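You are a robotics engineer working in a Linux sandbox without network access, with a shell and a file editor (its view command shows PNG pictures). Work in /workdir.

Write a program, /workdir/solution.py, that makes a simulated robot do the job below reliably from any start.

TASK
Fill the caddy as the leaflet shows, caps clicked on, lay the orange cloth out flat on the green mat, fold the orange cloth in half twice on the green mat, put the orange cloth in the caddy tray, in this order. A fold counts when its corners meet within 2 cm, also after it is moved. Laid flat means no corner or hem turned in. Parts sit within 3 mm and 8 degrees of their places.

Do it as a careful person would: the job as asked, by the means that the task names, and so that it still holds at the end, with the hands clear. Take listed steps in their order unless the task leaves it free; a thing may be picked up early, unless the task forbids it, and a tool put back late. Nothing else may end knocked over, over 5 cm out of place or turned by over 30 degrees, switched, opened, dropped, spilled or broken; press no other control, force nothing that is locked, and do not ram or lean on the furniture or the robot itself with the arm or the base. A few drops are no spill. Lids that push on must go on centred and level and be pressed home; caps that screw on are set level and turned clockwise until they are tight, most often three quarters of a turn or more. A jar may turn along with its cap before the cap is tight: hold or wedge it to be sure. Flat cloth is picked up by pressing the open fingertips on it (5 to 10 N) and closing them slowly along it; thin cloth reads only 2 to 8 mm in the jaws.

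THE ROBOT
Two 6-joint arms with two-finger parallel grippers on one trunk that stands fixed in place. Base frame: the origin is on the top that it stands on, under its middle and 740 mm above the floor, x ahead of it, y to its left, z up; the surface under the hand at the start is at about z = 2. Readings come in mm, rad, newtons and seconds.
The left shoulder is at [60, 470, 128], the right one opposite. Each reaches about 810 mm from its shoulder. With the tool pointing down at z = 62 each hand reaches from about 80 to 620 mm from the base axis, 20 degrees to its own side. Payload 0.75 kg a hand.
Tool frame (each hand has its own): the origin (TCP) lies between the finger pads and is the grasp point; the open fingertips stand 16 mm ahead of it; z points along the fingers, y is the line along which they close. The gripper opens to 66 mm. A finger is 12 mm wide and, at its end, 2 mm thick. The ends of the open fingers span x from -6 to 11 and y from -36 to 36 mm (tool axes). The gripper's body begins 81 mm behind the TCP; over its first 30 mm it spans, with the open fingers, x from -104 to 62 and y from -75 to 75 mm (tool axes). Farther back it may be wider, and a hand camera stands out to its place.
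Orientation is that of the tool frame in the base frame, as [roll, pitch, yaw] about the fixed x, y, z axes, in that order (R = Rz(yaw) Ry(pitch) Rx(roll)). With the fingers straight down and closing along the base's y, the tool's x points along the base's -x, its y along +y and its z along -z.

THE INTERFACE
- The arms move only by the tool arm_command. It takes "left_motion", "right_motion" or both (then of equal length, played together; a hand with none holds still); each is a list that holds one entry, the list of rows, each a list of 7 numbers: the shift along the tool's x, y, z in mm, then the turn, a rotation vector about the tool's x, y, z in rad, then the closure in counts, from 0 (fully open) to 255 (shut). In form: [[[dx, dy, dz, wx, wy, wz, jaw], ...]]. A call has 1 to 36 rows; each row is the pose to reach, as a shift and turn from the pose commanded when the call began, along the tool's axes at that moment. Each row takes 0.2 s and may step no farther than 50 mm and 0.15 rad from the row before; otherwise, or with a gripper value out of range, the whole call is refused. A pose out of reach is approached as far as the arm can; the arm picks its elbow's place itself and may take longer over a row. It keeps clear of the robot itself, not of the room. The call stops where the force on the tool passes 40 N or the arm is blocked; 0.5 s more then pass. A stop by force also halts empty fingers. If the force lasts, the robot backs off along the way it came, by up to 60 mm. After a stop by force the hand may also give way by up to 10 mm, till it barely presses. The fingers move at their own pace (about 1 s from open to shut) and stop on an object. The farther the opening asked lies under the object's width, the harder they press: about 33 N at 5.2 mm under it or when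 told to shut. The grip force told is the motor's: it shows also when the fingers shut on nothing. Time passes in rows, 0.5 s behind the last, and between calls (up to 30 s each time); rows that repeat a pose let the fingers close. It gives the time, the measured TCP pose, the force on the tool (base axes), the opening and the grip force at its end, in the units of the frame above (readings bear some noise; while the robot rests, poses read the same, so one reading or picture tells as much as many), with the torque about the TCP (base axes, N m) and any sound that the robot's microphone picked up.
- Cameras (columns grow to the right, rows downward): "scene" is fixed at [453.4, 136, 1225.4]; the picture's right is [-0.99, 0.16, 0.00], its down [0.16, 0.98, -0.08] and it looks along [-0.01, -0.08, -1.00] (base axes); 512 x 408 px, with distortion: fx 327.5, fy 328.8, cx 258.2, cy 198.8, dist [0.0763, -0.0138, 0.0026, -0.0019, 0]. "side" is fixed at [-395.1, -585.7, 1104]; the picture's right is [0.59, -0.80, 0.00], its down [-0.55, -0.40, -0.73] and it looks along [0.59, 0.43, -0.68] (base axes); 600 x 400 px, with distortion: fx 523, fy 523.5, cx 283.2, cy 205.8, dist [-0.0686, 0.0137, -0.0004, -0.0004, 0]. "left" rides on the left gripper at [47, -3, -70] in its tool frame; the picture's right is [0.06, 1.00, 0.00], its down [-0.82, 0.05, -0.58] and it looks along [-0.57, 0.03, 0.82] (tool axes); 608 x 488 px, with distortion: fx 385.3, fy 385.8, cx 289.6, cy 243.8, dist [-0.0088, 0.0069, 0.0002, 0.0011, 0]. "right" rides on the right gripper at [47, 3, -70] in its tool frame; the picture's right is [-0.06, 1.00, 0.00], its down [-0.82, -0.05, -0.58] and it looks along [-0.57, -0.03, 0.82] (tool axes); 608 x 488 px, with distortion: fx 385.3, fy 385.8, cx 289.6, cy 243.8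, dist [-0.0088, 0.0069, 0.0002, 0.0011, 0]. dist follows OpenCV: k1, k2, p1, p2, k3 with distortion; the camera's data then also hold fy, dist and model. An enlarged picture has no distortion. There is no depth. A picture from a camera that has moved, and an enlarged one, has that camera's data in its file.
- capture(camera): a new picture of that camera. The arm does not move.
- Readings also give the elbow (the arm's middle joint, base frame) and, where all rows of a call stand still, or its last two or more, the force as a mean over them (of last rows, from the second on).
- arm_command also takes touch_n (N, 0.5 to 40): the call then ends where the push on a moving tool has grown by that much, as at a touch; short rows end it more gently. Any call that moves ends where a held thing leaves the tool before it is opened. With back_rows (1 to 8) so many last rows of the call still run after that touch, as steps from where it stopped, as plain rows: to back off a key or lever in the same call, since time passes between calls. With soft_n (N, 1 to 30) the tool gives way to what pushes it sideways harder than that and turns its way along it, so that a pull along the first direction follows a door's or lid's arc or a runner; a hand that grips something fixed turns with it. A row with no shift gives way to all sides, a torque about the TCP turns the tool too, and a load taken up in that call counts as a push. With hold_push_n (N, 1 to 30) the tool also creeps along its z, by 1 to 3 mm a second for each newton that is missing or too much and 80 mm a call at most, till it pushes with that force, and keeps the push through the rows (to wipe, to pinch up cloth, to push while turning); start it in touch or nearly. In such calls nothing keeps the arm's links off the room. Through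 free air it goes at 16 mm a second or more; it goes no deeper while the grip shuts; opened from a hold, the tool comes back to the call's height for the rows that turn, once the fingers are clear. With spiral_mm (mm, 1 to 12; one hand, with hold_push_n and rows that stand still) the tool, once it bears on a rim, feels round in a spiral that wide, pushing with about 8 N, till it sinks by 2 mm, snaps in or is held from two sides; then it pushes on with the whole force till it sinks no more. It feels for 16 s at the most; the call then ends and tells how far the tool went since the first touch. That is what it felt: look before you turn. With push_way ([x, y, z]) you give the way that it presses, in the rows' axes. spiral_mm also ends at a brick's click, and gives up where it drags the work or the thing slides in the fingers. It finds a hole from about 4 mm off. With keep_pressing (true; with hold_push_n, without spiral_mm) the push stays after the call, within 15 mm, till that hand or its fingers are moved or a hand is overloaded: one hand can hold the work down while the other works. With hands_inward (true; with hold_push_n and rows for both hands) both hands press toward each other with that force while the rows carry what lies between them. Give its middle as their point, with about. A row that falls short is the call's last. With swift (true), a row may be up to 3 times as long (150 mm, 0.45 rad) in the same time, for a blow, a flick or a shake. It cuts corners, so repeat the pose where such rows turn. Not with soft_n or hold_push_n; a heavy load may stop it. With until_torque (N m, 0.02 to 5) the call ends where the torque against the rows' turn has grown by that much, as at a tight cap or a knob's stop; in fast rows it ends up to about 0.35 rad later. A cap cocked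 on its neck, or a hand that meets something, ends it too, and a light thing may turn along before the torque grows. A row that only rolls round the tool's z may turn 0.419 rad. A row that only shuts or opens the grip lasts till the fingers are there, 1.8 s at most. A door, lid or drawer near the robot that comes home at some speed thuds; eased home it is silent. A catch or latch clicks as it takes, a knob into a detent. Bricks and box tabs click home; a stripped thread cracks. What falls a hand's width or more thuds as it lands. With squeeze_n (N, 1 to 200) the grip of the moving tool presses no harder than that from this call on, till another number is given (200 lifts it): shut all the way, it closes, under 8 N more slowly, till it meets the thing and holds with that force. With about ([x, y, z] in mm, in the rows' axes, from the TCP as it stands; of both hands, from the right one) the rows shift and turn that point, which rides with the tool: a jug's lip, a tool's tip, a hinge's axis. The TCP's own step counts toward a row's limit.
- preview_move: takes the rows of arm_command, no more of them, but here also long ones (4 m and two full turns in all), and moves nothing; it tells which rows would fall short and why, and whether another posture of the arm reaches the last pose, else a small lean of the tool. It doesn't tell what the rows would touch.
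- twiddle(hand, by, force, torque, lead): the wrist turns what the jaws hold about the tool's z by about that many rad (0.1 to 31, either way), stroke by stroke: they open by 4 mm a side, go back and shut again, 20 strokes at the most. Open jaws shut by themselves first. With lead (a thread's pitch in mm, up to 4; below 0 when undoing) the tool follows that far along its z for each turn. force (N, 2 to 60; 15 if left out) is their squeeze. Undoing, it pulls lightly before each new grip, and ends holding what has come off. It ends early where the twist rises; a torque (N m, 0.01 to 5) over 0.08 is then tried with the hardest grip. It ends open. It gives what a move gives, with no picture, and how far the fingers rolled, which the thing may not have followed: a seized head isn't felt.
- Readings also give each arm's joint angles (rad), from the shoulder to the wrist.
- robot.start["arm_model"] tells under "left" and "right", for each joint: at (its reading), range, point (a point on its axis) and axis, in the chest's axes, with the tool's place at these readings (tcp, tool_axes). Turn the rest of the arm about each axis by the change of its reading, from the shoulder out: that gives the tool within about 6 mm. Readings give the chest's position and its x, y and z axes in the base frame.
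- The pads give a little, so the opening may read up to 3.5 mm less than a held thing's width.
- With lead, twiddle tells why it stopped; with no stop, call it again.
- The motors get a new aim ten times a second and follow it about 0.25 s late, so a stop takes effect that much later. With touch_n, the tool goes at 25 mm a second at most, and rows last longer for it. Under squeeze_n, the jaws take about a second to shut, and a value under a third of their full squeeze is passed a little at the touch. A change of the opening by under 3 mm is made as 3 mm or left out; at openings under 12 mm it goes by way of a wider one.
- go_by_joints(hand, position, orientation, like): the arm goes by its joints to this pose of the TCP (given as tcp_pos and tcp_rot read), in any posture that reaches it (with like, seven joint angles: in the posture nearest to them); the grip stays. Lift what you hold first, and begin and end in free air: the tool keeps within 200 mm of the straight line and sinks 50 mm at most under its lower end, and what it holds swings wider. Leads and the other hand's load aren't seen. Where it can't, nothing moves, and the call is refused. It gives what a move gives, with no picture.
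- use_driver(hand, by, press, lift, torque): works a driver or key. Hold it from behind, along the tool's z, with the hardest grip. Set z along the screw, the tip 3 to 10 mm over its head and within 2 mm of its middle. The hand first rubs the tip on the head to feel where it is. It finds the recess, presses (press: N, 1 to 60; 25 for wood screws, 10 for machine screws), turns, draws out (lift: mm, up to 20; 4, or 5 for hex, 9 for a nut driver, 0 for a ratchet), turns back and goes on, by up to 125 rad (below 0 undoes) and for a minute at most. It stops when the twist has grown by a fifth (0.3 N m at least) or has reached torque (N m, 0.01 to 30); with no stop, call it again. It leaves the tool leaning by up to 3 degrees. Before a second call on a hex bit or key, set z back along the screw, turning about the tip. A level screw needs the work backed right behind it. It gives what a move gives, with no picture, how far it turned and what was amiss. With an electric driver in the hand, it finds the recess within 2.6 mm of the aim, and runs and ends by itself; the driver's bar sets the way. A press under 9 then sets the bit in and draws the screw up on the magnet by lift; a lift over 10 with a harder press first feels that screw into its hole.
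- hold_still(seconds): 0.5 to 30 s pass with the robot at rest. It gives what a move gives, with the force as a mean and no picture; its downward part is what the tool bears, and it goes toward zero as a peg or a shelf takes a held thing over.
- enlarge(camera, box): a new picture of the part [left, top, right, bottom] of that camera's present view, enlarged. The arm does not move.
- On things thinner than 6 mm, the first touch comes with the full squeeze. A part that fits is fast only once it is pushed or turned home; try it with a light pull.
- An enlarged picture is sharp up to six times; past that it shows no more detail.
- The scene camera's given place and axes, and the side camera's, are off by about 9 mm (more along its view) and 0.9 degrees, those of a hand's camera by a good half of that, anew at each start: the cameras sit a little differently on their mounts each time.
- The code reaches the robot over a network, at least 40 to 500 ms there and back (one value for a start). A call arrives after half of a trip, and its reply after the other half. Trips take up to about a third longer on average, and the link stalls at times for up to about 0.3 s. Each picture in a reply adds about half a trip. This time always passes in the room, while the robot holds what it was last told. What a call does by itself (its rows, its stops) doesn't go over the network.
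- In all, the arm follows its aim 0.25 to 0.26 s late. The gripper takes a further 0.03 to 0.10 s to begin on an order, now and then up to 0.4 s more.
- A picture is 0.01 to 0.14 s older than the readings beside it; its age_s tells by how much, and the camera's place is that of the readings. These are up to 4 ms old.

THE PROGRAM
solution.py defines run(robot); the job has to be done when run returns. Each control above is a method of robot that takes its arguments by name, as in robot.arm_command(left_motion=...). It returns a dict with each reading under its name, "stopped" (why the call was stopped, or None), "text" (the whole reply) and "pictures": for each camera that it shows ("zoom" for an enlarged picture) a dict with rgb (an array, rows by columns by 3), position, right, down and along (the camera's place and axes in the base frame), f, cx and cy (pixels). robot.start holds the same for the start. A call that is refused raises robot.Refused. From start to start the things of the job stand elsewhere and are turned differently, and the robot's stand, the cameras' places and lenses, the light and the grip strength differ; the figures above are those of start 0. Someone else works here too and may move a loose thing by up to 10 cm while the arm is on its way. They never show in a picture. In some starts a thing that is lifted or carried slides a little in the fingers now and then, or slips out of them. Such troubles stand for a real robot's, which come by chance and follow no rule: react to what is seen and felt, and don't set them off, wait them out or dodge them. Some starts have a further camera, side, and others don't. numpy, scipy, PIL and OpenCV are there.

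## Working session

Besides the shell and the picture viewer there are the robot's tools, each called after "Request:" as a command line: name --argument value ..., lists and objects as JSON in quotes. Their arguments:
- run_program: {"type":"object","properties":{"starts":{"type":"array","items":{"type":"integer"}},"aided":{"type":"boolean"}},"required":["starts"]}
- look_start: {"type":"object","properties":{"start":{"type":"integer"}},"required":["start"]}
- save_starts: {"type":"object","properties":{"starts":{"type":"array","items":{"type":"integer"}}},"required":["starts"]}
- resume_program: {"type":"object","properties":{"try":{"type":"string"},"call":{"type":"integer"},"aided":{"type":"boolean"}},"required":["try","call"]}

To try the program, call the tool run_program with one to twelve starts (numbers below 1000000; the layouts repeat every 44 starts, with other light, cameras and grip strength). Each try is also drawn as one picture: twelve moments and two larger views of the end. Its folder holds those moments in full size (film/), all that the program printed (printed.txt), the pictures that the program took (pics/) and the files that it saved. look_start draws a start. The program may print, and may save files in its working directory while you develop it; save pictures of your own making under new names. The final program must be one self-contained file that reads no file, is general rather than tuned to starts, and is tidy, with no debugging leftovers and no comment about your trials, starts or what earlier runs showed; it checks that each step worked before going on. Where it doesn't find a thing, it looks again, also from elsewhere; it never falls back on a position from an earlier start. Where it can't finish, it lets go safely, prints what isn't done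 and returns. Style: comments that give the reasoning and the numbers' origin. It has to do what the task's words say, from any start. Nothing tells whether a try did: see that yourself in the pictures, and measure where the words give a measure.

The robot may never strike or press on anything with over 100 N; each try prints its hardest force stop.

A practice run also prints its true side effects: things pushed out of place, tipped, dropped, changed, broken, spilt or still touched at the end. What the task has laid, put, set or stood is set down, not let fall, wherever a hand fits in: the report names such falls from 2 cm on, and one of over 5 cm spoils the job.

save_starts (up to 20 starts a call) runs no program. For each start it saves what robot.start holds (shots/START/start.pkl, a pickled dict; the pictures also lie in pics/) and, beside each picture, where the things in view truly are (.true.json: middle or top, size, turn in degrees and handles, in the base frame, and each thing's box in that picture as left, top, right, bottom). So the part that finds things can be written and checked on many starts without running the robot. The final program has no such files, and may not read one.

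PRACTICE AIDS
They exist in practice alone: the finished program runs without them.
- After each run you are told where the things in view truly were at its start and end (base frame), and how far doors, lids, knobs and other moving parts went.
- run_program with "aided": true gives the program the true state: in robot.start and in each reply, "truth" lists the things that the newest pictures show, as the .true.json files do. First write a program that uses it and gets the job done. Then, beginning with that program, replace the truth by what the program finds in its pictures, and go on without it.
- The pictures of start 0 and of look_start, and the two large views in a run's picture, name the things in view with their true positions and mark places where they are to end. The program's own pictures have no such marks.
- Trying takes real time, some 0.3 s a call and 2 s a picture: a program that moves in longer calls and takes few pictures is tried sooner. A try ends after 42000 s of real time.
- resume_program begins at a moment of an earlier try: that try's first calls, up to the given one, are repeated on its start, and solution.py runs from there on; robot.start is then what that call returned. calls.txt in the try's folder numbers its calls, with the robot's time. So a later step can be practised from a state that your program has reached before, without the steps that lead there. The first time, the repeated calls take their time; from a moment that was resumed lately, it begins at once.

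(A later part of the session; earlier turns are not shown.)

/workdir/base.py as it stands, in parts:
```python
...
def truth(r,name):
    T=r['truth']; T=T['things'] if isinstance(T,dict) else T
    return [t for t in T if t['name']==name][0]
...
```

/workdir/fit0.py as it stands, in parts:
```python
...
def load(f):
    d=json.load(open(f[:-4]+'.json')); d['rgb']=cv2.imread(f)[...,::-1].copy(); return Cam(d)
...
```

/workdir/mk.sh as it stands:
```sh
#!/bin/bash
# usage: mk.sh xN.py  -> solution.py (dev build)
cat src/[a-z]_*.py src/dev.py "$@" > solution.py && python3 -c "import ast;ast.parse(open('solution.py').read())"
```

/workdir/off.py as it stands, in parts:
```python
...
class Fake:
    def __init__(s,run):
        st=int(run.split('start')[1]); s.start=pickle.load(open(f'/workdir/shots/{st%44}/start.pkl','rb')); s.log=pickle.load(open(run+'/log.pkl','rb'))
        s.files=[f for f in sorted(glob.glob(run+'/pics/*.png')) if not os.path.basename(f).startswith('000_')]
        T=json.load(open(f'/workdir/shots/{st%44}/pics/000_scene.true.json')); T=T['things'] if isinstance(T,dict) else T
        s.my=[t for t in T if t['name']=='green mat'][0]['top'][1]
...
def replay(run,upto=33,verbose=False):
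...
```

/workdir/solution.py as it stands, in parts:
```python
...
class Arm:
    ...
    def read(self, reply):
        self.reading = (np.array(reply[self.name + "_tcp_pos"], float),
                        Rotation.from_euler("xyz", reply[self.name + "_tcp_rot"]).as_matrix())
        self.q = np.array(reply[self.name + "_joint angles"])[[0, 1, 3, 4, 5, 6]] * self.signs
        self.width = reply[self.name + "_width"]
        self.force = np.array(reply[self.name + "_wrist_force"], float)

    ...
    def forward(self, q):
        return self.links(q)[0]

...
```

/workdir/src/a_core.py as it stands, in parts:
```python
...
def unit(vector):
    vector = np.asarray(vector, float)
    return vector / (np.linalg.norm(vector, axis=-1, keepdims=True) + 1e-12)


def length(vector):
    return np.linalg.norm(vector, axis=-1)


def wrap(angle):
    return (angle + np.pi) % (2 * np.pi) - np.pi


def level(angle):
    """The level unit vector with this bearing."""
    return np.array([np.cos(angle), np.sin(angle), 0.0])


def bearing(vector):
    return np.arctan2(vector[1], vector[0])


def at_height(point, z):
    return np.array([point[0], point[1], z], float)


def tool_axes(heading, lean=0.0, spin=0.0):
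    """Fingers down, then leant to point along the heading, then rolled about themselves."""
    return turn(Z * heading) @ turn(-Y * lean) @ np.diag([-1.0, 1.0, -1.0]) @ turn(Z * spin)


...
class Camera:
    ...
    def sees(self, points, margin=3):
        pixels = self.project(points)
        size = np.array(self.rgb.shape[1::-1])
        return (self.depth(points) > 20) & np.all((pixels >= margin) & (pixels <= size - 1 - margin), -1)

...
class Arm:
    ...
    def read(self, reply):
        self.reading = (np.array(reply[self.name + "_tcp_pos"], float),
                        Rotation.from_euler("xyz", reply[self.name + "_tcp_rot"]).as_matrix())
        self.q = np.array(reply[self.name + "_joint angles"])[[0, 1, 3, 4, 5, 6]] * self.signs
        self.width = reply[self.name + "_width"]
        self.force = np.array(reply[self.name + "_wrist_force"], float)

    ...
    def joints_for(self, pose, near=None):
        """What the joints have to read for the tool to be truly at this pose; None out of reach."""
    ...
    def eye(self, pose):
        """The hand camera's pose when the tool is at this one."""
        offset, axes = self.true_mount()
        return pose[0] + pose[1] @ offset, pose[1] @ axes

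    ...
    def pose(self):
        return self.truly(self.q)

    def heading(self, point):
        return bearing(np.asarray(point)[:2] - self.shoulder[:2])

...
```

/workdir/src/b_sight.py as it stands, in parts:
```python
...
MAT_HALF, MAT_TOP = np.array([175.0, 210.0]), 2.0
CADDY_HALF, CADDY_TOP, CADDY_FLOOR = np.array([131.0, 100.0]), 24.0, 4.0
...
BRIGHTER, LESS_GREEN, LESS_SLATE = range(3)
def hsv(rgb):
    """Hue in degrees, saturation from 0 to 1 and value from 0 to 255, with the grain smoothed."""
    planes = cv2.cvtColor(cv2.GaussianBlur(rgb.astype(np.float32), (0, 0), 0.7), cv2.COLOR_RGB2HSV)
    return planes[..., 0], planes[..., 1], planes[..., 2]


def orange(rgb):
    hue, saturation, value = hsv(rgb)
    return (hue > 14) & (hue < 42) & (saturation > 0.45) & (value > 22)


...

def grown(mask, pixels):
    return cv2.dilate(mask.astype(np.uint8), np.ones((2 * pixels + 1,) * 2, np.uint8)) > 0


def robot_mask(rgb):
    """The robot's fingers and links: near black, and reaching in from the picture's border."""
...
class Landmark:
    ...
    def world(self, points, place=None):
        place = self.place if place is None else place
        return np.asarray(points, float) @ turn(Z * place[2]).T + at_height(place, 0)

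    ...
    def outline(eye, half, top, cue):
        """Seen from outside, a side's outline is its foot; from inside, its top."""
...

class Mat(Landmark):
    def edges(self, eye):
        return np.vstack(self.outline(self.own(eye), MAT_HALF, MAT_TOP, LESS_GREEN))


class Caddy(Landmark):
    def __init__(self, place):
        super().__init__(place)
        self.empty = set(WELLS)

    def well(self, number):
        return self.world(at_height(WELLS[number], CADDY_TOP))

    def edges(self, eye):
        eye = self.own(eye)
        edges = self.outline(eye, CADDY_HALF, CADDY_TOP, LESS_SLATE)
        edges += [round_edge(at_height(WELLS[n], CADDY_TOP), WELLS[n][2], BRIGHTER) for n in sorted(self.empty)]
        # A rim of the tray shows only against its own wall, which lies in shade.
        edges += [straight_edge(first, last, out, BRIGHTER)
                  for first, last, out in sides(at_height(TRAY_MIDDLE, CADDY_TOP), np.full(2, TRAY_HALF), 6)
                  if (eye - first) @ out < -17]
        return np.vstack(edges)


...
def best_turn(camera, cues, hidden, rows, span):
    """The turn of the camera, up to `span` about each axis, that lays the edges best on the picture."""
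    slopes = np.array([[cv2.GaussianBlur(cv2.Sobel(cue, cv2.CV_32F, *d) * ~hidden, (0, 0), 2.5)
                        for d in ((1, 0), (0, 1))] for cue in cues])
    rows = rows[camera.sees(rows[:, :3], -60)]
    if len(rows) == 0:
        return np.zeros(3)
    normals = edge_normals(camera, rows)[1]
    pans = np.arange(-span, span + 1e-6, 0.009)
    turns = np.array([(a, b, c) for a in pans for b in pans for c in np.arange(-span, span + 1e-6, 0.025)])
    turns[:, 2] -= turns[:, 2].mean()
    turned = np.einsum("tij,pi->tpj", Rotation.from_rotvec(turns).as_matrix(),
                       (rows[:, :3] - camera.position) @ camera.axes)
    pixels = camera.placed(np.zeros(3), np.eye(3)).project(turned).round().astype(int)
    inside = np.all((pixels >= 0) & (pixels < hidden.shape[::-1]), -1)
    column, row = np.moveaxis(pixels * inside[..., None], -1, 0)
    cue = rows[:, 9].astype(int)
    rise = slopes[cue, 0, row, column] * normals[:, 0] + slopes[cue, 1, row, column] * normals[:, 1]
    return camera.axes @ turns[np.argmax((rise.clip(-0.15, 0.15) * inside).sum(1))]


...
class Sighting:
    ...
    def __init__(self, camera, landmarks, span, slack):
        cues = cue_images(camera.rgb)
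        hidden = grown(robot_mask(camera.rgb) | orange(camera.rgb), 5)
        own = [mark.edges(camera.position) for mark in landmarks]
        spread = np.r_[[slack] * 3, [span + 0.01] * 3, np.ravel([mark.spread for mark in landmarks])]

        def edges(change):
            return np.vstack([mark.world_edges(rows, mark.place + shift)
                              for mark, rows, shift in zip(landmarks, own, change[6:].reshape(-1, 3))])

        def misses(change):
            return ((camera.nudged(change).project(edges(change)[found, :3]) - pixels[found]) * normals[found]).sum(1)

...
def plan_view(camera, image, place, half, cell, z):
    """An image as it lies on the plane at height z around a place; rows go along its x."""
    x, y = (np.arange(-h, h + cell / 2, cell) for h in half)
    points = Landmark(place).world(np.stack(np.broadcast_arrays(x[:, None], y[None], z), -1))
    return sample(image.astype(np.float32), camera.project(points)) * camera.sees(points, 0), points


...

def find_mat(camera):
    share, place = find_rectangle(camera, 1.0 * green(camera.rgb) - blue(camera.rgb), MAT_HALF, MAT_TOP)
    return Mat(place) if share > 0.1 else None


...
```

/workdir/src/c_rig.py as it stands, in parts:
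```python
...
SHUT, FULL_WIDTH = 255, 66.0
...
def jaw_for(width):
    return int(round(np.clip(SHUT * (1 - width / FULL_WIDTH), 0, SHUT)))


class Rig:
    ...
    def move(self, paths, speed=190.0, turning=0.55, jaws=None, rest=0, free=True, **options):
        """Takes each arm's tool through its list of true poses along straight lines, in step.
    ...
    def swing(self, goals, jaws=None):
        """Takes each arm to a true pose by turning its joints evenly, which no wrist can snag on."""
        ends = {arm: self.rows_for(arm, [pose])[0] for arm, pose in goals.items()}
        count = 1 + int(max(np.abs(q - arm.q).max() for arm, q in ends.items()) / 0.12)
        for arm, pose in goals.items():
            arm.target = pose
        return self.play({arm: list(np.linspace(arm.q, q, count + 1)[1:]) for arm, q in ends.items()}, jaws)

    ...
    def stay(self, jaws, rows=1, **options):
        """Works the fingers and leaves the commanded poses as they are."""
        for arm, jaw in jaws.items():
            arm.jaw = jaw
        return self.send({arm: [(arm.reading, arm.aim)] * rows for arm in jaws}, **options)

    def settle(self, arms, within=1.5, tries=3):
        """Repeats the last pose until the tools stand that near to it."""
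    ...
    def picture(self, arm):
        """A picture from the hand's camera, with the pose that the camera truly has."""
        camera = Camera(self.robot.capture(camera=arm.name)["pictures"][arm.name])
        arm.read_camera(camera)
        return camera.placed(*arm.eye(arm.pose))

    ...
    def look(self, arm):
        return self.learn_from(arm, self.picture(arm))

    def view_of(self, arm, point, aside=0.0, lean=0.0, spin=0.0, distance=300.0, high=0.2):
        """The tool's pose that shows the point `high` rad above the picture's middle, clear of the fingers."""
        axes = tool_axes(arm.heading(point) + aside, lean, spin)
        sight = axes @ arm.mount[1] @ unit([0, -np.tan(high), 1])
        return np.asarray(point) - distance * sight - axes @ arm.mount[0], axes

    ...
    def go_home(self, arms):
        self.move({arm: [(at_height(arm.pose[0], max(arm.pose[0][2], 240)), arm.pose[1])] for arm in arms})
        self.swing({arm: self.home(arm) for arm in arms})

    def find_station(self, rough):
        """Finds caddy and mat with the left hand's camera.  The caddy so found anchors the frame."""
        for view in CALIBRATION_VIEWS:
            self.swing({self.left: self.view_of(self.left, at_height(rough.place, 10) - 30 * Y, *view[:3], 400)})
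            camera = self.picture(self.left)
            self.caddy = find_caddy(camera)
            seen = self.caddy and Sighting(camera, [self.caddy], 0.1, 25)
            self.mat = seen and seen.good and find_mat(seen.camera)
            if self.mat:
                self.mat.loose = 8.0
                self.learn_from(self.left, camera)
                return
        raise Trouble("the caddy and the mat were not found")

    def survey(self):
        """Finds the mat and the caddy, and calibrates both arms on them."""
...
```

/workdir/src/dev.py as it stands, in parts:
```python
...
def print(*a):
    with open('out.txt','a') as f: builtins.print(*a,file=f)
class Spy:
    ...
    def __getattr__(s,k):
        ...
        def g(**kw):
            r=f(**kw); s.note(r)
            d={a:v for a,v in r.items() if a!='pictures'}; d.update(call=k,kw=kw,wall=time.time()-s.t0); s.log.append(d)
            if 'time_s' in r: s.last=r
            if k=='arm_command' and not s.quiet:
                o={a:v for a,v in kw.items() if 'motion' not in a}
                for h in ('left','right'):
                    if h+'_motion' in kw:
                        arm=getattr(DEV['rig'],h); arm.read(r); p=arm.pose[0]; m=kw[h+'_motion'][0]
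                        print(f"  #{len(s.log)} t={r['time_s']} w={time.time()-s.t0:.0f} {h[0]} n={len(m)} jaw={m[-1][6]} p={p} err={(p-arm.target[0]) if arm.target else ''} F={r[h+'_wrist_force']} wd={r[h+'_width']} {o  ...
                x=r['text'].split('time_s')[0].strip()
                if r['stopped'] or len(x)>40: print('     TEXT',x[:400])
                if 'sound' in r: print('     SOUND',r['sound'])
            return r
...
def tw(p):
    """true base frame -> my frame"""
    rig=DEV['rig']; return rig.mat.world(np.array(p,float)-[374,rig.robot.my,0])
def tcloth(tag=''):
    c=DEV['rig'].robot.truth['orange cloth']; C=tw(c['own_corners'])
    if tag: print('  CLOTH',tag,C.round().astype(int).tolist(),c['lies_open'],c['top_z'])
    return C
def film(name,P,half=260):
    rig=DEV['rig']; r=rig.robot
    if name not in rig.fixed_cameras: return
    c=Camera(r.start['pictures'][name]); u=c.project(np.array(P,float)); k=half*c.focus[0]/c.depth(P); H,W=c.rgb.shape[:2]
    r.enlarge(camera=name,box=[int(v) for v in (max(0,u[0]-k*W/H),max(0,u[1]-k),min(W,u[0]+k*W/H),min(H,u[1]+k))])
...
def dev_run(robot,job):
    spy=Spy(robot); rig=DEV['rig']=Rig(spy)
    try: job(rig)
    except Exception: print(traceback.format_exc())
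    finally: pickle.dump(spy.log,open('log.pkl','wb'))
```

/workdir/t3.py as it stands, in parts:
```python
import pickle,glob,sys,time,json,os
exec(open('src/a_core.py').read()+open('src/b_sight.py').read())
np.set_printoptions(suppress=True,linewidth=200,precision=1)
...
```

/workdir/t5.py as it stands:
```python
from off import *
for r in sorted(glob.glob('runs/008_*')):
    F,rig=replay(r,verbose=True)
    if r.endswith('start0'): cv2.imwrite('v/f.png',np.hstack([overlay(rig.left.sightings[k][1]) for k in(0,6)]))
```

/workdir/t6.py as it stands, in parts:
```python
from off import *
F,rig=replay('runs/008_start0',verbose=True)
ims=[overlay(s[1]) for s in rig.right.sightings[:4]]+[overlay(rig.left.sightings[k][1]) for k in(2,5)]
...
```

View /workdir/v/f.png

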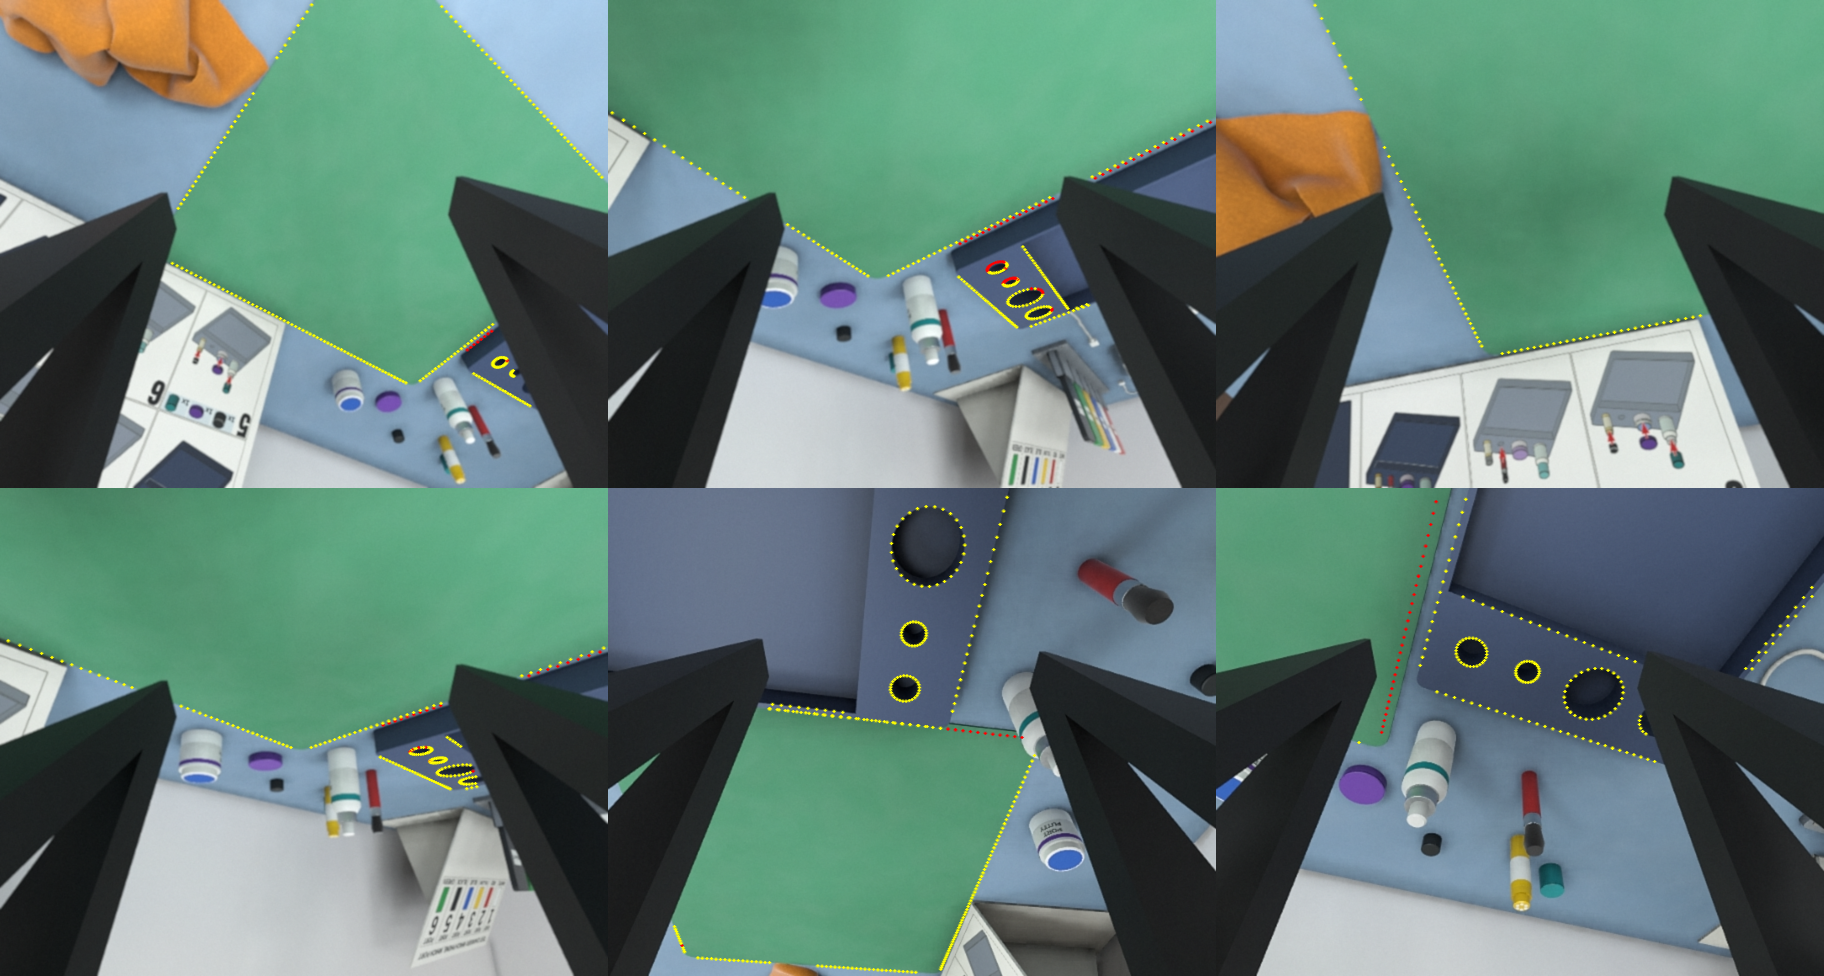

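```bash
cd /workdir && python3 - <<'E'
p='src/b_sight.py'; s=open(p).read()
s=s.replace('''        hidden = grown(robot_mask(camera.rgb) | orange(camera.rgb), 5)
        own = [mark.edges(camera.position) for mark in landmarks]
''','''        hidden = grown(robot_mask(camera.rgb) | orange(camera.rgb), 5) | grown(foreign(camera.rgb), 3)
        own = [mark.edges(camera.position) for mark in landmarks]
''')
s=s.replace('''def grown(mask''','''def foreign(rgb):
    """Whatever is bright but neither the mat's green nor the blue of table and caddy."""
    hue, saturation, value = hsv(rgb)
    odd = (value > 75) & ((hue < 100) | (hue > 250) | (saturation < 0.09))
    return cv2.morphologyEx(odd.astype(np.uint8), cv2.MORPH_OPEN, np.ones((3, 3))) > 0


def grown(mask''')
s=s.replace('''class Mat(Landmark):
    def edges(self, eye):
        return np.vstack(self.outline(self.own(eye), MAT_HALF, MAT_TOP, LESS_GREEN))
''','''class Mat(Landmark):
    def __init__(self, place, caddy):
        super().__init__(place)
        self.caddy = caddy

    def edges(self, eye):
        rows = np.vstack(self.outline(self.own(eye), MAT_HALF, MAT_TOP, LESS_GREEN))
        # The caddy hides an edge whose line of sight passes below its top.
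        points = self.world(rows[:, :3])
        passing = self.caddy.own(points + (eye - points) * CADDY_TOP / eye[2])
        return rows[np.any(np.abs(passing[:, :2]) > CADDY_HALF + 3 + self.loose, 1)]
''')
s=s.replace('''        edges = self.outline(eye, CADDY_HALF, CADDY_TOP, LESS_SLATE)
''','''        # The side next to the mat is left out: the mat's far stronger edge would be taken for it.
        edges = self.outline(eye, CADDY_HALF, CADDY_TOP, LESS_SLATE)[:3]
''')
s=s.replace("def find_mat(camera):","def find_mat(camera, caddy):").replace("return Mat(place) if","return Mat(place, caddy) if")
s=s.replace("0.009)","0.013)").replace("span + 1e-6, 0.025)","span + 1e-6, 0.035)").replace("(0, 0), 2.5)","(0, 0), 3.0)")
s=s.replace("rows = rows[camera.sees(rows[:, :3], -60)]","rows = rows[camera.sees(rows[:, :3], -60)][::2]")
open(p,'w').write(s)
for p in ('src/c_rig.py','off.py'):
    s=open(p).read(); s=s.replace("find_mat(seen.camera)","find_mat(seen.camera, %s.caddy)"%('self' if 'src' in p else 'rig')); open(p,'w').write(s)
E
export OMP_NUM_THREADS=1 OPENBLAS_NUM_THREADS=1; time python3 t5.py
```

```text
008_start0 19.3/.99 4.1 3.6 0.6 0.4 0.5 0.4 11.9/.98 6.5/.98 1.5 0.3/.99 1.4 1.0/.98 1.1/.99 
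    mat [-7.1  1.8 -0.1] rel [-37.1 320.9] 0.06
008_start1 10.4 4.4 10.1 0.4 0.3 1.8 0.4 23.4 7.7/.99 4.6 2.0 1.2 1.6/.99 0.7 
    mat [ 0.1 -3.8 -0.6] rel [-37.2 320.8] 0.08
008_start10 19.1/.99 3.7/.99 7.4 0.3 0.4/.99 0.9 0.4 15.5/.98 6.5/.98 3.7 1.7 0.4 0.9/.99 0.7 
    mat [ 2.4 -0.1 -0.1] rel [-37.1 321.2] 0.02
008_start11 11.3/.99 4.2/.99 4.7 0.3/.99 0.5 1.5 0.5 7.5/.99 7.2/.99 5.0 1.1 0.3 1.1 1.6 
    mat [-0.  2. -0.] rel [-36.9 321. ] 0.04
008_start13 11.9 7.9 5.9 1.1 0.6 0.8 0.5 8.3 5.4/.99 3.2 3.2/.97 0.7 2.2/.98 0.7/.98 
    mat [ 4.9  0.3 -0.1] rel [-37.  320.8] 0.04
008_start2 35.4/.99 4.5 5.6/.99 1.1 0.3/.98 1.2/.99 0.7/.99 15.9 4.6/.98 7.5 3.4/.99 1.6/.99 1.7/.96 0.6 
    mat [-3.4  1.1  0.1] rel [-37.  320.9] 0.05
008_start3 11.3/.99 2.3 3.0 0.4 0.3 0.7 0.3 15.8 7.4 3.4 1.1/.99 0.3 1.6/.98 0.7 
    mat [ 7.3 -4.9 -0.4] rel [-37.  320.9] 0.06
008_start4 8.2/.96 7.0/.98 4.1 0.9/.98 0.7/.99 1.1/.94 0.3/.98 24.5 1.9/.94 1.5 3.7/.98 0.6/.99 1.4/.97 0.8 
    mat [ 6.9 -0.3  0. ] rel [-37.2 320.7] 0.11
008_start5 45.1/.94 11.0/.96 5.4/.98 1.2/.97 1.2/.97 0.7/.94 0.8/.99 21.3 5.9 5.1 5.9 0.7 1.5 0.9 
    mat [-3.9  2.9  0.7] rel [-37.1 320.7] 0.09
008_start6 29.6/.98 2.4 6.3/.98 0.8 0.6/.99 0.5/.98 0.8 32.1/.99 17.4/.99 5.3 4.5 0.3/.99 1.0 1.3/.99 
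    mat [ 8.4 -3.7 -0.2] rel [-36.9 321.1] 0.02
008_start8 18.1/.99 1.7/.99 2.1 0.5/.99 0.4 0.8/.98 0.5/.99 4.8 5.2/.99 1.9 2.1/.97 0.8 1.2 0.5 
    mat [ 5.9 -1.1 -0. ] rel [-37.  320.8] 0.05
008_start9 20.9/.99 6.2/.98 7.1 2.0 0.3/.99 0.7/.99 0.7 7.2 3.5/.98 2.2 1.8/.99 1.2/.99 1.0 0.6 
    mat [-1.5  0.3 -0. ] rel [-37.1 320.9] 0.06
real	0m58.313s
user	0m55.292s
sys	0m2.418s
```

```bash
cd /workdir
cat > x3.py <<'E'
def pinch(rig,a,c,inward,var,deep):
    b=bearing(inward)+(np.pi/2 if var%2==0 else 0)
    hd=a.heading(c); b=hd+wrap(2*(b-hd))/2
    R=tool_axes(b); P=at_height(c+inward*deep,0)-R[:,0]*3
    rig.move({a:[(at_height(P,110),R),(at_height(P,28),R)]},jaws={a:jaw_for(50 if var%2==0 else 32)}); rig.settle([a])
    rig.move({a:[(at_height(P,5),R)]},speed=20,touch_n=4,free=False)
    rig.stay({a:a.jaw},rows=2,hold_push_n=6)
    rig.stay({a:SHUT},rows=4,hold_push_n=6); tcloth('shut')
    return P,R
def job(rig):
    r=rig.robot; r.quiet=True; rig.survey(); a=rig.right; L=rig.left; r.quiet=False
    C=tcloth('start'); mid=tw(r.truth['orange cloth']['centre'])
    rig.swing({a:rig.view_of(a,at_height(mid,20),0,-0.1,0,300,.25)}); cam=rig.look(a); C=tcloth()
    m=orange(cam.rgb); c=C[1]
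    v,P=plan_view(cam,m,(c[0],c[1],0),(30,30),1.,1.5); near=(v>.5)&(length(P-c)<28); inward=unit(at_height(P[near].mean(0)-c,0))
    var=VAR(r); print('VAR',var,'along' if var%2==0 else 'across')
    P,R=pinch(rig,a,c,inward,var,6 if var%2==0 else 20)
    rig.move({a:[(at_height(P,60),R)]},speed=80,free=False)
    H=rig.mat.world([-80,-90,435]); hd=a.heading(H); spin=wrap(bearing(-R[:,0])-hd)
    rig.move({a:[(at_height(P,200),R),(H,tool_axes(hd,0.5,-spin))]},rest=3); C=tcloth('hang'); print('rel',(C-a.pose[0]).round().tolist())
    film('side',H-Z*200)
    rig.swing({L:rig.view_of(L,H-Z*250,0,0.75,0,380,.05)}); rig.picture(L); C=tcloth('hang')
    # turn a neighbour corner toward the left shoulder
    want=L.heading(H)+np.pi; best=None
    for k in (0,2):
        d=wrap(want-bearing(C[k]-H)); s=-spin-d; out=length((C[k]-H)[:2]); sc=abs(d)*20-out+(1000 if abs(wrap(s))>2.6 else 0)
        if best is None or sc<best[0]: best=(sc,k,wrap(s))
    _,k,s=best; print('take',k,'spin',-spin,'->',s)
    rig.move({a:[(H,tool_axes(hd,0.5,x)) for x in np.linspace(-spin,s,4)[1:]]},rest=4); rig.picture(L); C=tcloth('turned'); print('rel',(C-a.pose[0]).round().tolist()); rig.picture(a)
    film('side',H-Z*200)
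    lean=0.75 if var<2 else 1.45
    c=C[k]; g=L.heading(c); g+=np.clip(wrap(bearing(H-c)-g),-.3,.3); RL=tool_axes(g,lean); G=c+level(g)*10+Z*12-RL[:,2]*3-RL[:,0]*3
    rig.swing({L:(G-level(g)*90,RL)}); rig.picture(L); C=tcloth('near'); G+=C[k]-c
    rig.move({L:[(G,RL)]},speed=100); rig.picture(L); tcloth('at')
    rig.stay({L:SHUT},rows=2); rig.picture(L); C=tcloth('got'); print('corner in tool',L.pose[1].T@(C[k]-L.pose[0]),'edge',length(C[k]-C[1]))
    film('side',H-Z*200)
    W=length(L.pose[0]-a.pose[0]); print('W',W)
    def both(x,z,w,lean=.3,ll=None):
        pl,pr=rig.mat.world([x,w/2,z]),rig.mat.world([x,-w/2,z])
        return {L:(pl,tool_axes(L.heading(pl),lean if ll is None else ll)),a:(pr,tool_axes(a.heading(pr),lean,SP))}
    SP=s
    g1=both(-130,340,W-30,.5); rig.move({h:[p] for h,p in g1.items()},speed=120,rest=2); tcloth('spread'); film('side',rig.mat.world([-130,0,200])); film('scene',rig.mat.world([-130,0,200])); rig.picture(L); rig.picture(a)
    g1=both(-130,340,W,.5); rig.move({h:[p] for h,p in g1.items()},speed=60,rest=2); tcloth('taut'); film('side',rig.mat.world([-130,0,200]))
    path=[both(-200,300,W-5,.4),both(-150,250,W-5,.4),both(60,50,W-5,.4),both(120,24,W-5,.4)]
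    rig.move({h:[g[h] for g in path] for h in rig.arms},speed=120); tcloth('laid'); film('side',rig.mat.world([0,0,0])); rig.picture(L); rig.picture(a)
    rig.stay({L:jaw_for(30),a:jaw_for(30)},rows=2); g=both(110,120,W+20,.4); rig.move({h:[g[h]] for h in rig.arms},speed=120); rig.go_home(rig.arms); tcloth('free'); film('scene',rig.mat.world([0,0,0]))
def VAR(r): return {0:0,1:2,2:1,3:3,4:0,8:1}.get(START(r),0)
def START(r): return {(521,206):0,(573,208):1,(657,304):2,(657,239):3,(591,235):4,(603,230):8}.get(tuple(int(v) for v in [t for t in r.start['truth'] if t['name']=='screen spray'][0]['centre'][:2]))
def run(robot): dev_run(robot,job)
E
./mk.sh x3.py; cat > t7.py <<'E'
from off import *
F,rig=replay('runs/008_start0',1000 if 0 else 33); a=rig.right; L=rig.left
H=rig.mat.world([-80,-90,435]); np.set_printoptions(precision=2)
print(a.joints_for((H,tool_axes(a.heading(H),.5))), rig.view_of(L,H-Z*250,0,0.75,0,380,.05)[0], L.joints_for(rig.view_of(L,H-Z*250,0,0.75,0,380,.05)))
for x,z,l in((-130,340,.5),(-200,300,.4),(120,24,.4)):
    for h,y in((L,130),(a,-130)): p=rig.mat.world([x,y,z]); print(h.name,p,h.joints_for((p,tool_axes(h.heading(p),l))))
E
python3 t7.py
```

```text
[ 1.01  0.07  0.83 -0.06  1.69  0.02] [177.05 135.04 263.67] [-1.25 -0.45  2.07  0.05  0.74 -0.1 ]
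left [237.    91.97 340.  ] [-1.14 -0.07  1.36  0.01  1.32 -0.03]
right [ 236.72 -168.03  340.  ] [ 1.07 -0.31  1.6  -0.06  1.3   0.02]
left [167.    92.05 300.  ] [-1.3  -0.12  1.52  0.01  1.31 -0.03]
right [ 166.72 -167.95  300.  ] [ 1.25 -0.37  1.76 -0.06  1.3   0.01]
left [487.   91.7  24. ] [-0.73  0.63  1.39  0.01  0.7  -0.04]
right [ 486.72 -168.3    24.  ] [ 0.64  0.48  1.66 -0.07  0.56  0.02]
```

Request:
run_program --starts '[0,1,2,3]' --aided true

```text
start 0: the program ran to its end; ended at 6 s after 5 calls; force stops 0; side effects: none; picture: runs/009_start0/film.png
truly, at the start (base frame, mm): screen spray middle [521.0, 206.0, 45.0], turned 75.0 degrees; putty pot middle [591.0, 72.0, 22.0], turned -143.0 degrees; red dust brush middle [535.0, 291.0, 39.0], turned -65.0 degrees; yellow swab tube middle [617.0, 315.0, 35.0], turned 80.0 degrees; teal spray cap middle [651.0, 364.0, 13.0], turned 139.0 degrees; purple pot cap middle [592.0, 159.0, 5.0], turned -45.0 degrees; black tube cap middle [646.0, 234.0, 7.0], turned 14.0 degrees; orange cloth middle [360.0, -372.0, 21.0], its own corners [[334.0, -402.0, 1.0], [409.0, -458.0, 1.0], [375.0, -459.0, 14.0], [321.0, -250.0, 1.0]], 24% lying open; green mat top [374.0, -40.0, 2.0], turned -90.0 degrees; caddy tray top [306.0, 280.0, 4.0], turned -90.0 degrees; test charger middle [345.0, 795.0, 19.0], turned -90.0 degrees; yellow mended phone middle [467.0, 755.0, 77.0], turned -90.0 degrees; green mended phone middle [467.0, 675.0, 77.0], turned -90.0 degrees; blue mended phone middle [467.0, 835.0, 77.0], turned -90.0 degrees; charging lead plug middle [282.0, 602.0, 4.0], turned 0.0 degrees; charging lead plug middle [324.0, 602.0, 4.0], turned 0.0 degrees
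truly, at the end (base frame, mm): screen spray middle [521.0, 206.0, 45.0], turned 75.0 degrees; putty pot middle [591.0, 72.0, 22.0], turned -143.0 degrees; red dust brush middle [535.0, 291.0, 39.0], turned -65.0 degrees; yellow swab tube middle [617.0, 315.0, 35.0], turned 80.0 degrees; teal spray cap middle [651.0, 364.0, 13.0], turned 139.0 degrees; purple pot cap middle [592.0, 159.0, 5.0], turned -45.0 degrees; black tube cap middle [646.0, 234.0, 7.0], turned 14.0 degrees; orange cloth middle [360.0, -372.0, 21.0], its own corners [[334.0, -402.0, 1.0], [409.0, -458.0, 1.0], [375.0, -459.0, 14.0], [321.0, -250.0, 1.0]], 24% lying open; green mat top [374.0, -40.0, 2.0], turned -90.0 degrees; caddy tray top [306.0, 280.0, 4.0], turned -90.0 degrees; care caddy middle [337.0, 280.0, 12.0], turned -90.0 degrees; white charging lead middle [225.0, 494.0, 2.0]; white charging lead middle [303.0, 494.0, 2.0]; white charging lead middle [381.0, 494.0, 2.0]; caddy leaflet middle [646.0, -275.0, 133.0], turned -90.0 degrees; charging lead plug middle [246.0, 602.0, 4.0], turned 0.0 degrees

start 1: the program ran to its end; ended at 6 s after 5 calls; force stops 0; side effects: none; picture: runs/009_start1/film.png
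truly, at the start (base frame, mm): screen spray middle [573.0, 208.0, 45.0], turned 158.0 degrees; putty pot middle [521.0, 387.0, 22.0], turned 178.0 degrees; red dust brush middle [519.0, 222.0, 39.0], turned -114.0 degrees; yellow swab tube middle [658.0, 302.0, 35.0], turned -37.0 degrees; teal spray cap middle [674.0, 208.0, 13.0], turned -160.0 degrees; purple pot cap middle [593.0, 134.0, 5.0], turned -78.0 degrees; black tube cap middle [538.0, 263.0, 7.0], turned -82.0 degrees; orange cloth middle [294.0, -382.0, 20.0], its own corners [[275.0, -410.0, 1.0], [361.0, -463.0, 1.0], [296.0, -453.0, 14.0], [293.0, -292.0, 1.0]], 20% lying open; green mat top [374.0, -40.0, 2.0], turned -90.0 degrees; caddy tray top [306.0, 280.0, 4.0], turned -90.0 degrees; test charger middle [345.0, 795.0, 19.0], turned -90.0 degrees; yellow mended phone middle [467.0, 755.0, 77.0], turned -90.0 degrees; green mended phone middle [467.0, 675.0, 77.0], turned -90.0 degrees; blue mended phone middle [467.0, 835.0, 77.0], turned -90.0 degrees; charging lead plug middle [324.0, 602.0, 4.0], turned 0.0 degrees; charging lead plug middle [282.0, 602.0, 4.0], turned 0.0 degrees
truly, at the end (base frame, mm): screen spray middle [573.0, 208.0, 45.0], turned 158.0 degrees; putty pot middle [521.0, 387.0, 22.0], turned 178.0 degrees; red dust brush middle [519.0, 222.0, 39.0], turned -114.0 degrees; yellow swab tube middle [658.0, 302.0, 35.0], turned -37.0 degrees; teal spray cap middle [674.0, 208.0, 13.0], turned -160.0 degrees; purple pot cap middle [593.0, 134.0, 5.0], turned -78.0 degrees; black tube cap middle [538.0, 263.0, 7.0], turned -82.0 degrees; orange cloth middle [294.0, -382.0, 20.0], its own corners [[275.0, -410.0, 1.0], [361.0, -463.0, 1.0], [296.0, -453.0, 14.0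], [293.0, -292.0, 1.0]], 20% lying open; green mat top [374.0, -40.0, 2.0], turned -90.0 degrees; caddy tray top [306.0, 280.0, 4.0], turned -90.0 degrees; care caddy middle [337.0, 280.0, 12.0], turned -90.0 degrees; white charging lead middle [225.0, 494.0, 2.0]; white charging lead middle [303.0, 494.0, 2.0]; white charging lead middle [381.0, 494.0, 2.0]; caddy leaflet middle [646.0, -285.0, 133.0], turned -90.0 degrees; charging lead plug middle [246.0, 602.0, 4.0], turned 0.0 degrees

start 2: the program ran to its end; ended at 7 s after 5 calls; force stops 0; side effects: none; picture: runs/009_start2/film.png
truly, at the start (base frame, mm): screen spray middle [657.0, 304.0, 45.0], turned -129.0 degrees; putty pot middle [499.0, 484.0, 22.0], turned -152.0 degrees; red dust brush middle [663.0, 216.0, 39.0], turned -74.0 degrees; yellow swab tube middle [504.0, 308.0, 35.0], turned -109.0 degrees; teal spray cap middle [672.0, 74.0, 13.0], turned -77.0 degrees; purple pot cap middle [609.0, 366.0, 5.0], turned -14.0 degrees; black tube cap middle [547.0, 377.0, 7.0], turned -16.0 degrees; orange cloth middle [294.0, -376.0, 21.0], its own corners [[261.0, -414.0, 1.0], [331.0, -473.0, 1.0], [273.0, -443.0, 45.0], [328.0, -278.0, 1.0]], 22% lying open; green mat top [374.0, -40.0, 2.0], turned -90.0 degrees; caddy tray top [306.0, 280.0, 4.0], turned -90.0 degrees; yellow mended phone middle [467.0, 755.0, 77.0], turned -90.0 degrees; green mended phone middle [467.0, 675.0, 77.0], turned -90.0 degrees; test charger middle [345.0, 795.0, 19.0], turned -90.0 degrees; blue mended phone middle [467.0, 835.0, 77.0], turned -90.0 degrees; black mended phone middle [467.0, 595.0, 77.0], turned -90.0 degrees; charging lead plug middle [324.0, 602.0, 4.0], turned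 0.0 degrees
truly, at the end (base frame, mm): screen spray middle [657.0, 304.0, 45.0], turned -129.0 degrees; putty pot middle [499.0, 484.0, 22.0], turned -152.0 degrees; red dust brush middle [663.0, 216.0, 39.0], turned -74.0 degrees; yellow swab tube middle [504.0, 308.0, 35.0], turned -109.0 degrees; teal spray cap middle [672.0, 74.0, 13.0], turned -77.0 degrees; purple pot cap middle [609.0, 366.0, 5.0], turned -14.0 degrees; black tube cap middle [547.0, 377.0, 7.0], turned -16.0 degrees; orange cloth middle [294.0, -376.0, 21.0], its own corners [[261.0, -414.0, 1.0], [331.0, -473.0, 1.0], [273.0, -443.0, 45.0], [328.0, -278.0, 1.0]], 22% lying open; green mat top [374.0, -40.0, 2.0], turned -90.0 degrees; caddy tray top [306.0, 280.0, 4.0], turned -90.0 degrees; care caddy middle [337.0, 280.0, 12.0], turned -90.0 degrees; white charging lead middle [303.0, 494.0, 2.0]; white charging lead middle [225.0, 494.0, 2.0]; white charging lead middle [381.0, 494.0, 2.0]; caddy leaflet middle [646.0, -285.0, 133.0], turned -90.0 degrees; black mended phone middle [467.0, 595.0, 77.0], turned -90.0 degrees

start 3: the program ran to its end; ended at 7 s after 5 calls; force stops 0; side effects: none; picture: runs/009_start3/film.png
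truly, at the start (base frame, mm): screen spray middle [657.0, 239.0, 45.0], turned -93.0 degrees; putty pot middle [585.0, 358.0, 22.0], turned 84.0 degrees; red dust brush middle [504.0, 371.0, 39.0], turned -60.0 degrees; yellow swab tube middle [523.0, 313.0, 35.0], turned -42.0 degrees; teal spray cap middle [686.0, 397.0, 13.0], turned -120.0 degrees; purple pot cap middle [633.0, 92.0, 5.0], turned -174.0 degrees; black tube cap middle [713.0, 249.0, 7.0], turned 69.0 degrees; orange cloth middle [344.0, -389.0, 18.0], its own corners [[312.0, -400.0, 1.0], [357.0, -495.0, 4.0], [304.0, -448.0, 12.0], [396.0, -293.0, 1.0]], 24% lying open; green mat top [374.0, -40.0, 2.0], turned -90.0 degrees; caddy tray top [306.0, 280.0, 4.0], turned -90.0 degrees; test charger middle [345.0, 795.0, 19.0], turned -90.0 degrees; yellow mended phone middle [467.0, 755.0, 77.0], turned -90.0 degrees; blue mended phone middle [467.0, 835.0, 77.0], turned -90.0 degrees; green mended phone middle [467.0, 675.0, 77.0], turned -90.0 degrees; charging lead plug middle [282.0, 602.0, 4.0], turned 0.0 degrees; charging lead plug middle [324.0, 602.0, 4.0], turned 0.0 degrees
truly, at the end (base frame, mm): screen spray middle [657.0, 239.0, 45.0], turned -93.0 degrees; putty pot middle [585.0, 358.0, 22.0], turned 84.0 degrees; red dust brush middle [504.0, 371.0, 39.0], turned -60.0 degrees; yellow swab tube middle [523.0, 313.0, 35.0], turned -42.0 degrees; teal spray cap middle [686.0, 397.0, 13.0], turned -120.0 degrees; purple pot cap middle [633.0, 92.0, 5.0], turned -174.0 degrees; black tube cap middle [713.0, 249.0, 7.0], turned 69.0 degrees; orange cloth middle [344.0, -389.0, 18.0], its own corners [[312.0, -400.0, 1.0], [357.0, -495.0, 4.0], [304.0, -448.0, 12.0], [396.0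, -293.0, 1.0]], 24% lying open; green mat top [374.0, -40.0, 2.0], turned -90.0 degrees; caddy tray top [306.0, 280.0, 4.0], turned -90.0 degrees; care caddy middle [337.0, 280.0, 12.0], turned -90.0 degrees; white charging lead middle [303.0, 494.0, 2.0]; white charging lead middle [225.0, 494.0, 2.0]; white charging lead middle [381.0, 494.0, 2.0]; caddy leaflet middle [649.0, -278.0, 133.0], turned -90.0 degrees; black mended phone middle [467.0, 595.0, 77.0], turned -90.0 degrees
```

```bash
cd /workdir && tail -12 runs/009_start0/out.txt
```

```text
                               ~~~~~~~~~~^^
  File "solution.py", line 806, in survey
    self.find_station(rough)
    ~~~~~~~~~~~~~~~~~^^^^^^^
  File "solution.py", line 793, in find_station
    self.learn_from(self.left, camera)
    ~~~~~~~~~~~~~~~^^^^^^^^^^^^^^^^^^^
  File "solution.py", line 875, in _learn_from
    print(f'  #{len(self.robot.log)} sight {arm.name} n={len(s.points)} share={s.share:.2f} tip moved {d} rot {length(s.change[3:6])*57.3:.2f}')
                                                             ^^^^^^^^
AttributeError: 'Sighting' object has no attribute 'points'
```

```bash
cd /workdir && sed -i 's/n={len(s.points)}/n={s.count}/' src/dev.py && cat > smoke.py <<'E'
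# smoke.py RUN N : runs solution.py against N replayed calls of RUN, then an ideal kinematic mock
import sys,os,pickle,glob,json,copy,cv2,numpy as np
from scipy.spatial.transform import Rotation as Rot
run,N=os.path.abspath(sys.argv[1]),int(sys.argv[2])
G={}; exec(compile(open('/workdir/solution.py').read(),'solution.py','exec'),G)
def pic(f):
    d=json.load(open(f[:-4]+'.json')); d['rgb']=cv2.imread(f)[...,::-1].copy(); return d
class Mock:
    class Refused(Exception): pass
    def __init__(s):
        st=int(run.split('start')[1])%44; s.start=pickle.load(open(f'/workdir/shots/{st}/start.pkl','rb')); s.log=pickle.load(open(run+'/log.pkl','rb')); s.n=0
        s.start['truth']=json.load(open(f'/workdir/shots/{st}/pics/000_scene.true.json')); s.start['truth']=s.start['truth']['things'] if isinstance(s.start['truth'],dict) else s.start['truth']
        s.files=[f for f in sorted(glob.glob(run+'/pics/*.png')) if not os.path.basename(f).startswith('000_')]; s.last=s.start; s.pics=dict(s.start['pictures']); s.arm={h:G['Arm'](h,s.start) for h in('left','right')}; s.cmd=None
    def replay(s,k):
        s.n+=1
        if s.n>min(N,len(s.log)): return None
        l=dict(s.log[s.n-1])
        if l['call']!=k: print('replay diverged at',s.n,k,l['call']); s.n=10**6; return None
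        if k in('capture','enlarge'):
            p=pic(s.files.pop(0)); c=l['kw']['camera']; l['pictures']={c if k=='capture' else 'zoom':p}
            if k=='capture': s.pics[c]=p
        else: s.last=l
        return l
    def capture(s,camera):
        r=s.replay('capture')
        if r: return r
        p=dict(s.pics[camera])
        if camera in s.arm:
            a=s.arm[camera]; a.read(s.last); P,R=a.reading; M=R@a.mount[1]; p.update(position=P+R@a.mount[0],right=M[:,0],down=M[:,1],along=M[:,2])
        return {'pictures':{camera:p},'stopped':None,'text':''}
    def enlarge(s,camera,box):
        r=s.replay('enlarge')
        if r: return r
        assert box[2]>box[0] and box[3]>box[1],box
        return {'pictures':{'zoom':s.capture(camera)['pictures'][camera]},'stopped':None,'text':''}
    def hold_still(s,seconds): return s.replay('hold_still') or s.last
    def arm_command(s,**kw):
        for h in s.arm:
            if h+'_motion' in kw:
                m=np.array(kw[h+'_motion'][0]); d=np.diff(np.r_[np.zeros((1,7)),m],axis=0)
                assert len(m)<=36 and np.linalg.norm(d[:,:3],axis=1).max()<=50 and np.linalg.norm(d[:,3:6],axis=1).max()<=.15,('row limit',len(m),np.linalg.norm(d[:,:3],axis=1).max(),np.linalg.norm(d[:,3:6],axis=1).max())
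        r=s.replay('arm_command')
        if r: return r
        r=dict(s.last); r.update(stopped=None,text='',time_s=round(r['time_s']+.5+.2*len(m),1))
        for h,a in s.arm.items():
            if h+'_motion' in kw:
                A=getattr(G['DEV']['rig'],h); m=kw[h+'_motion'][0][-1]; q=A.goal; P,R=a.forward(q)
                r[h+'_tcp_pos']=P; r[h+'_tcp_rot']=Rot.from_matrix(R).as_euler('xyz'); r[h+'_joint angles']=np.insert(q*a.signs,2,0); r[h+'_width']=max(2,round(66*(1-m[6]/255),1))
        s.last=r; return r
os.makedirs('/tmp/smoke',exist_ok=True); os.chdir('/tmp/smoke'); open('out.txt','w')
G['run'](Mock())
E
export OMP_NUM_THREADS=1; ./mk.sh x3.py; python3 smoke.py runs/008_start0 35; tail -32 /tmp/smoke/out.txt | cut -c1-170
```

```text
  #35 no sighting right
VAR 0 along
  #36 t=59.9 w=6 r n=8 jaw=62 p=[ 400.5 -449.5   28. ] err=[-0.   0.1 -0. ] F=[-4.2, -1.0, -3.2] wd=50.0 
  #37 t=61.6 w=6 r n=6 jaw=62 p=[ 400.5 -449.4    5. ] err=[-0.   0.1 -0. ] F=[-4.2, -1.0, -3.2] wd=50.0 {'touch_n': 4}
  #38 t=62.5 w=6 r n=2 jaw=62 p=[ 400.5 -449.4    5. ] err=[-0.   0.1 -0. ] F=[-4.2, -1.0, -3.2] wd=50.0 {'hold_push_n': 6}
  #39 t=63.8 w=6 r n=4 jaw=255 p=[ 400.5 -449.4    5. ] err= F=[-4.2, -1.0, -3.2] wd=2 {'hold_push_n': 6}
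  CLOTH shut [[326, -400, 1], [401, -456, 1], [367, -457, 14], [314, -248, 1]] 0.24 66.0
  #40 t=65.1 w=6 r n=4 jaw=255 p=[ 400.5 -449.6   60. ] err=[ 0. -0. -0.] F=[-4.2, -1.0, -3.2] wd=2 
  #41 t=69.2 w=6 r n=18 jaw=255 p=[ 286.8 -128.1  435. ] err=[0. 0. 0.] F=[-4.2, -1.0, -3.2] wd=2 
  CLOTH hang [[326, -400, 1], [401, -456, 1], [367, -457, 14], [314, -248, 1]] 0.24 66.0
rel [[40.0, -272.0, -434.0], [115.0, -328.0, -434.0], [81.0, -329.0, -421.0], [27.0, -120.0, -434.0]]
  #43 t=71.7 w=6 l n=10 jaw=0 p=[177.1 135.  263.7] err=[-0.  0.  0.] F=[1.8, -0.4, 0.9] wd=66.0 
  CLOTH hang [[326, -400, 1], [401, -456, 1], [367, -457, 14], [314, -248, 1]] 0.24 66.0
take 2 spin 0.3804144483314422 -> -2.8832532520772
  #45 t=75.6 w=6 r n=17 jaw=255 p=[ 286.8 -128.1  435. ] err=[0. 0. 0.] F=[-4.2, -1.0, -3.2] wd=2 
  #46 t=79.5 w=6 r n=17 jaw=255 p=[ 286.8 -128.1  435. ] err=[0. 0. 0.] F=[-4.2, -1.0, -3.2] wd=2 
  CLOTH turned [[326, -400, 1], [401, -456, 1], [367, -457, 14], [314, -248, 1]] 0.24 66.0
rel [[40.0, -272.0, -434.0], [115.0, -328.0, -434.0], [81.0, -329.0, -421.0], [27.0, -120.0, -434.0]]
Traceback (most recent call last):
  File "solution.py", line 881, in dev_run
    try: job(rig)
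         ~~~^^^^^
  File "solution.py", line 916, in job
    rig.swing({L:(G-level(g)*90,RL)}); rig.picture(L); C=tcloth('near'); G+=C[k]-c
    ~~~~~~~~~^^^^^^^^^^^^^^^^^^^^^^^^
  File "solution.py", line 681, in swing
    ends = {arm: self.rows_for(arm, [pose])[0] for arm, pose in goals.items()}
                 ~~~~~~~~~~~~~^^^^^^^^^^^^^
  File "solution.py", line 656, in rows_for
    raise Trouble("the %s hand cannot reach %s" % (arm.name, pose[0].round()))
Trouble: the left hand cannot reach [ 321. -392.   30.]
```

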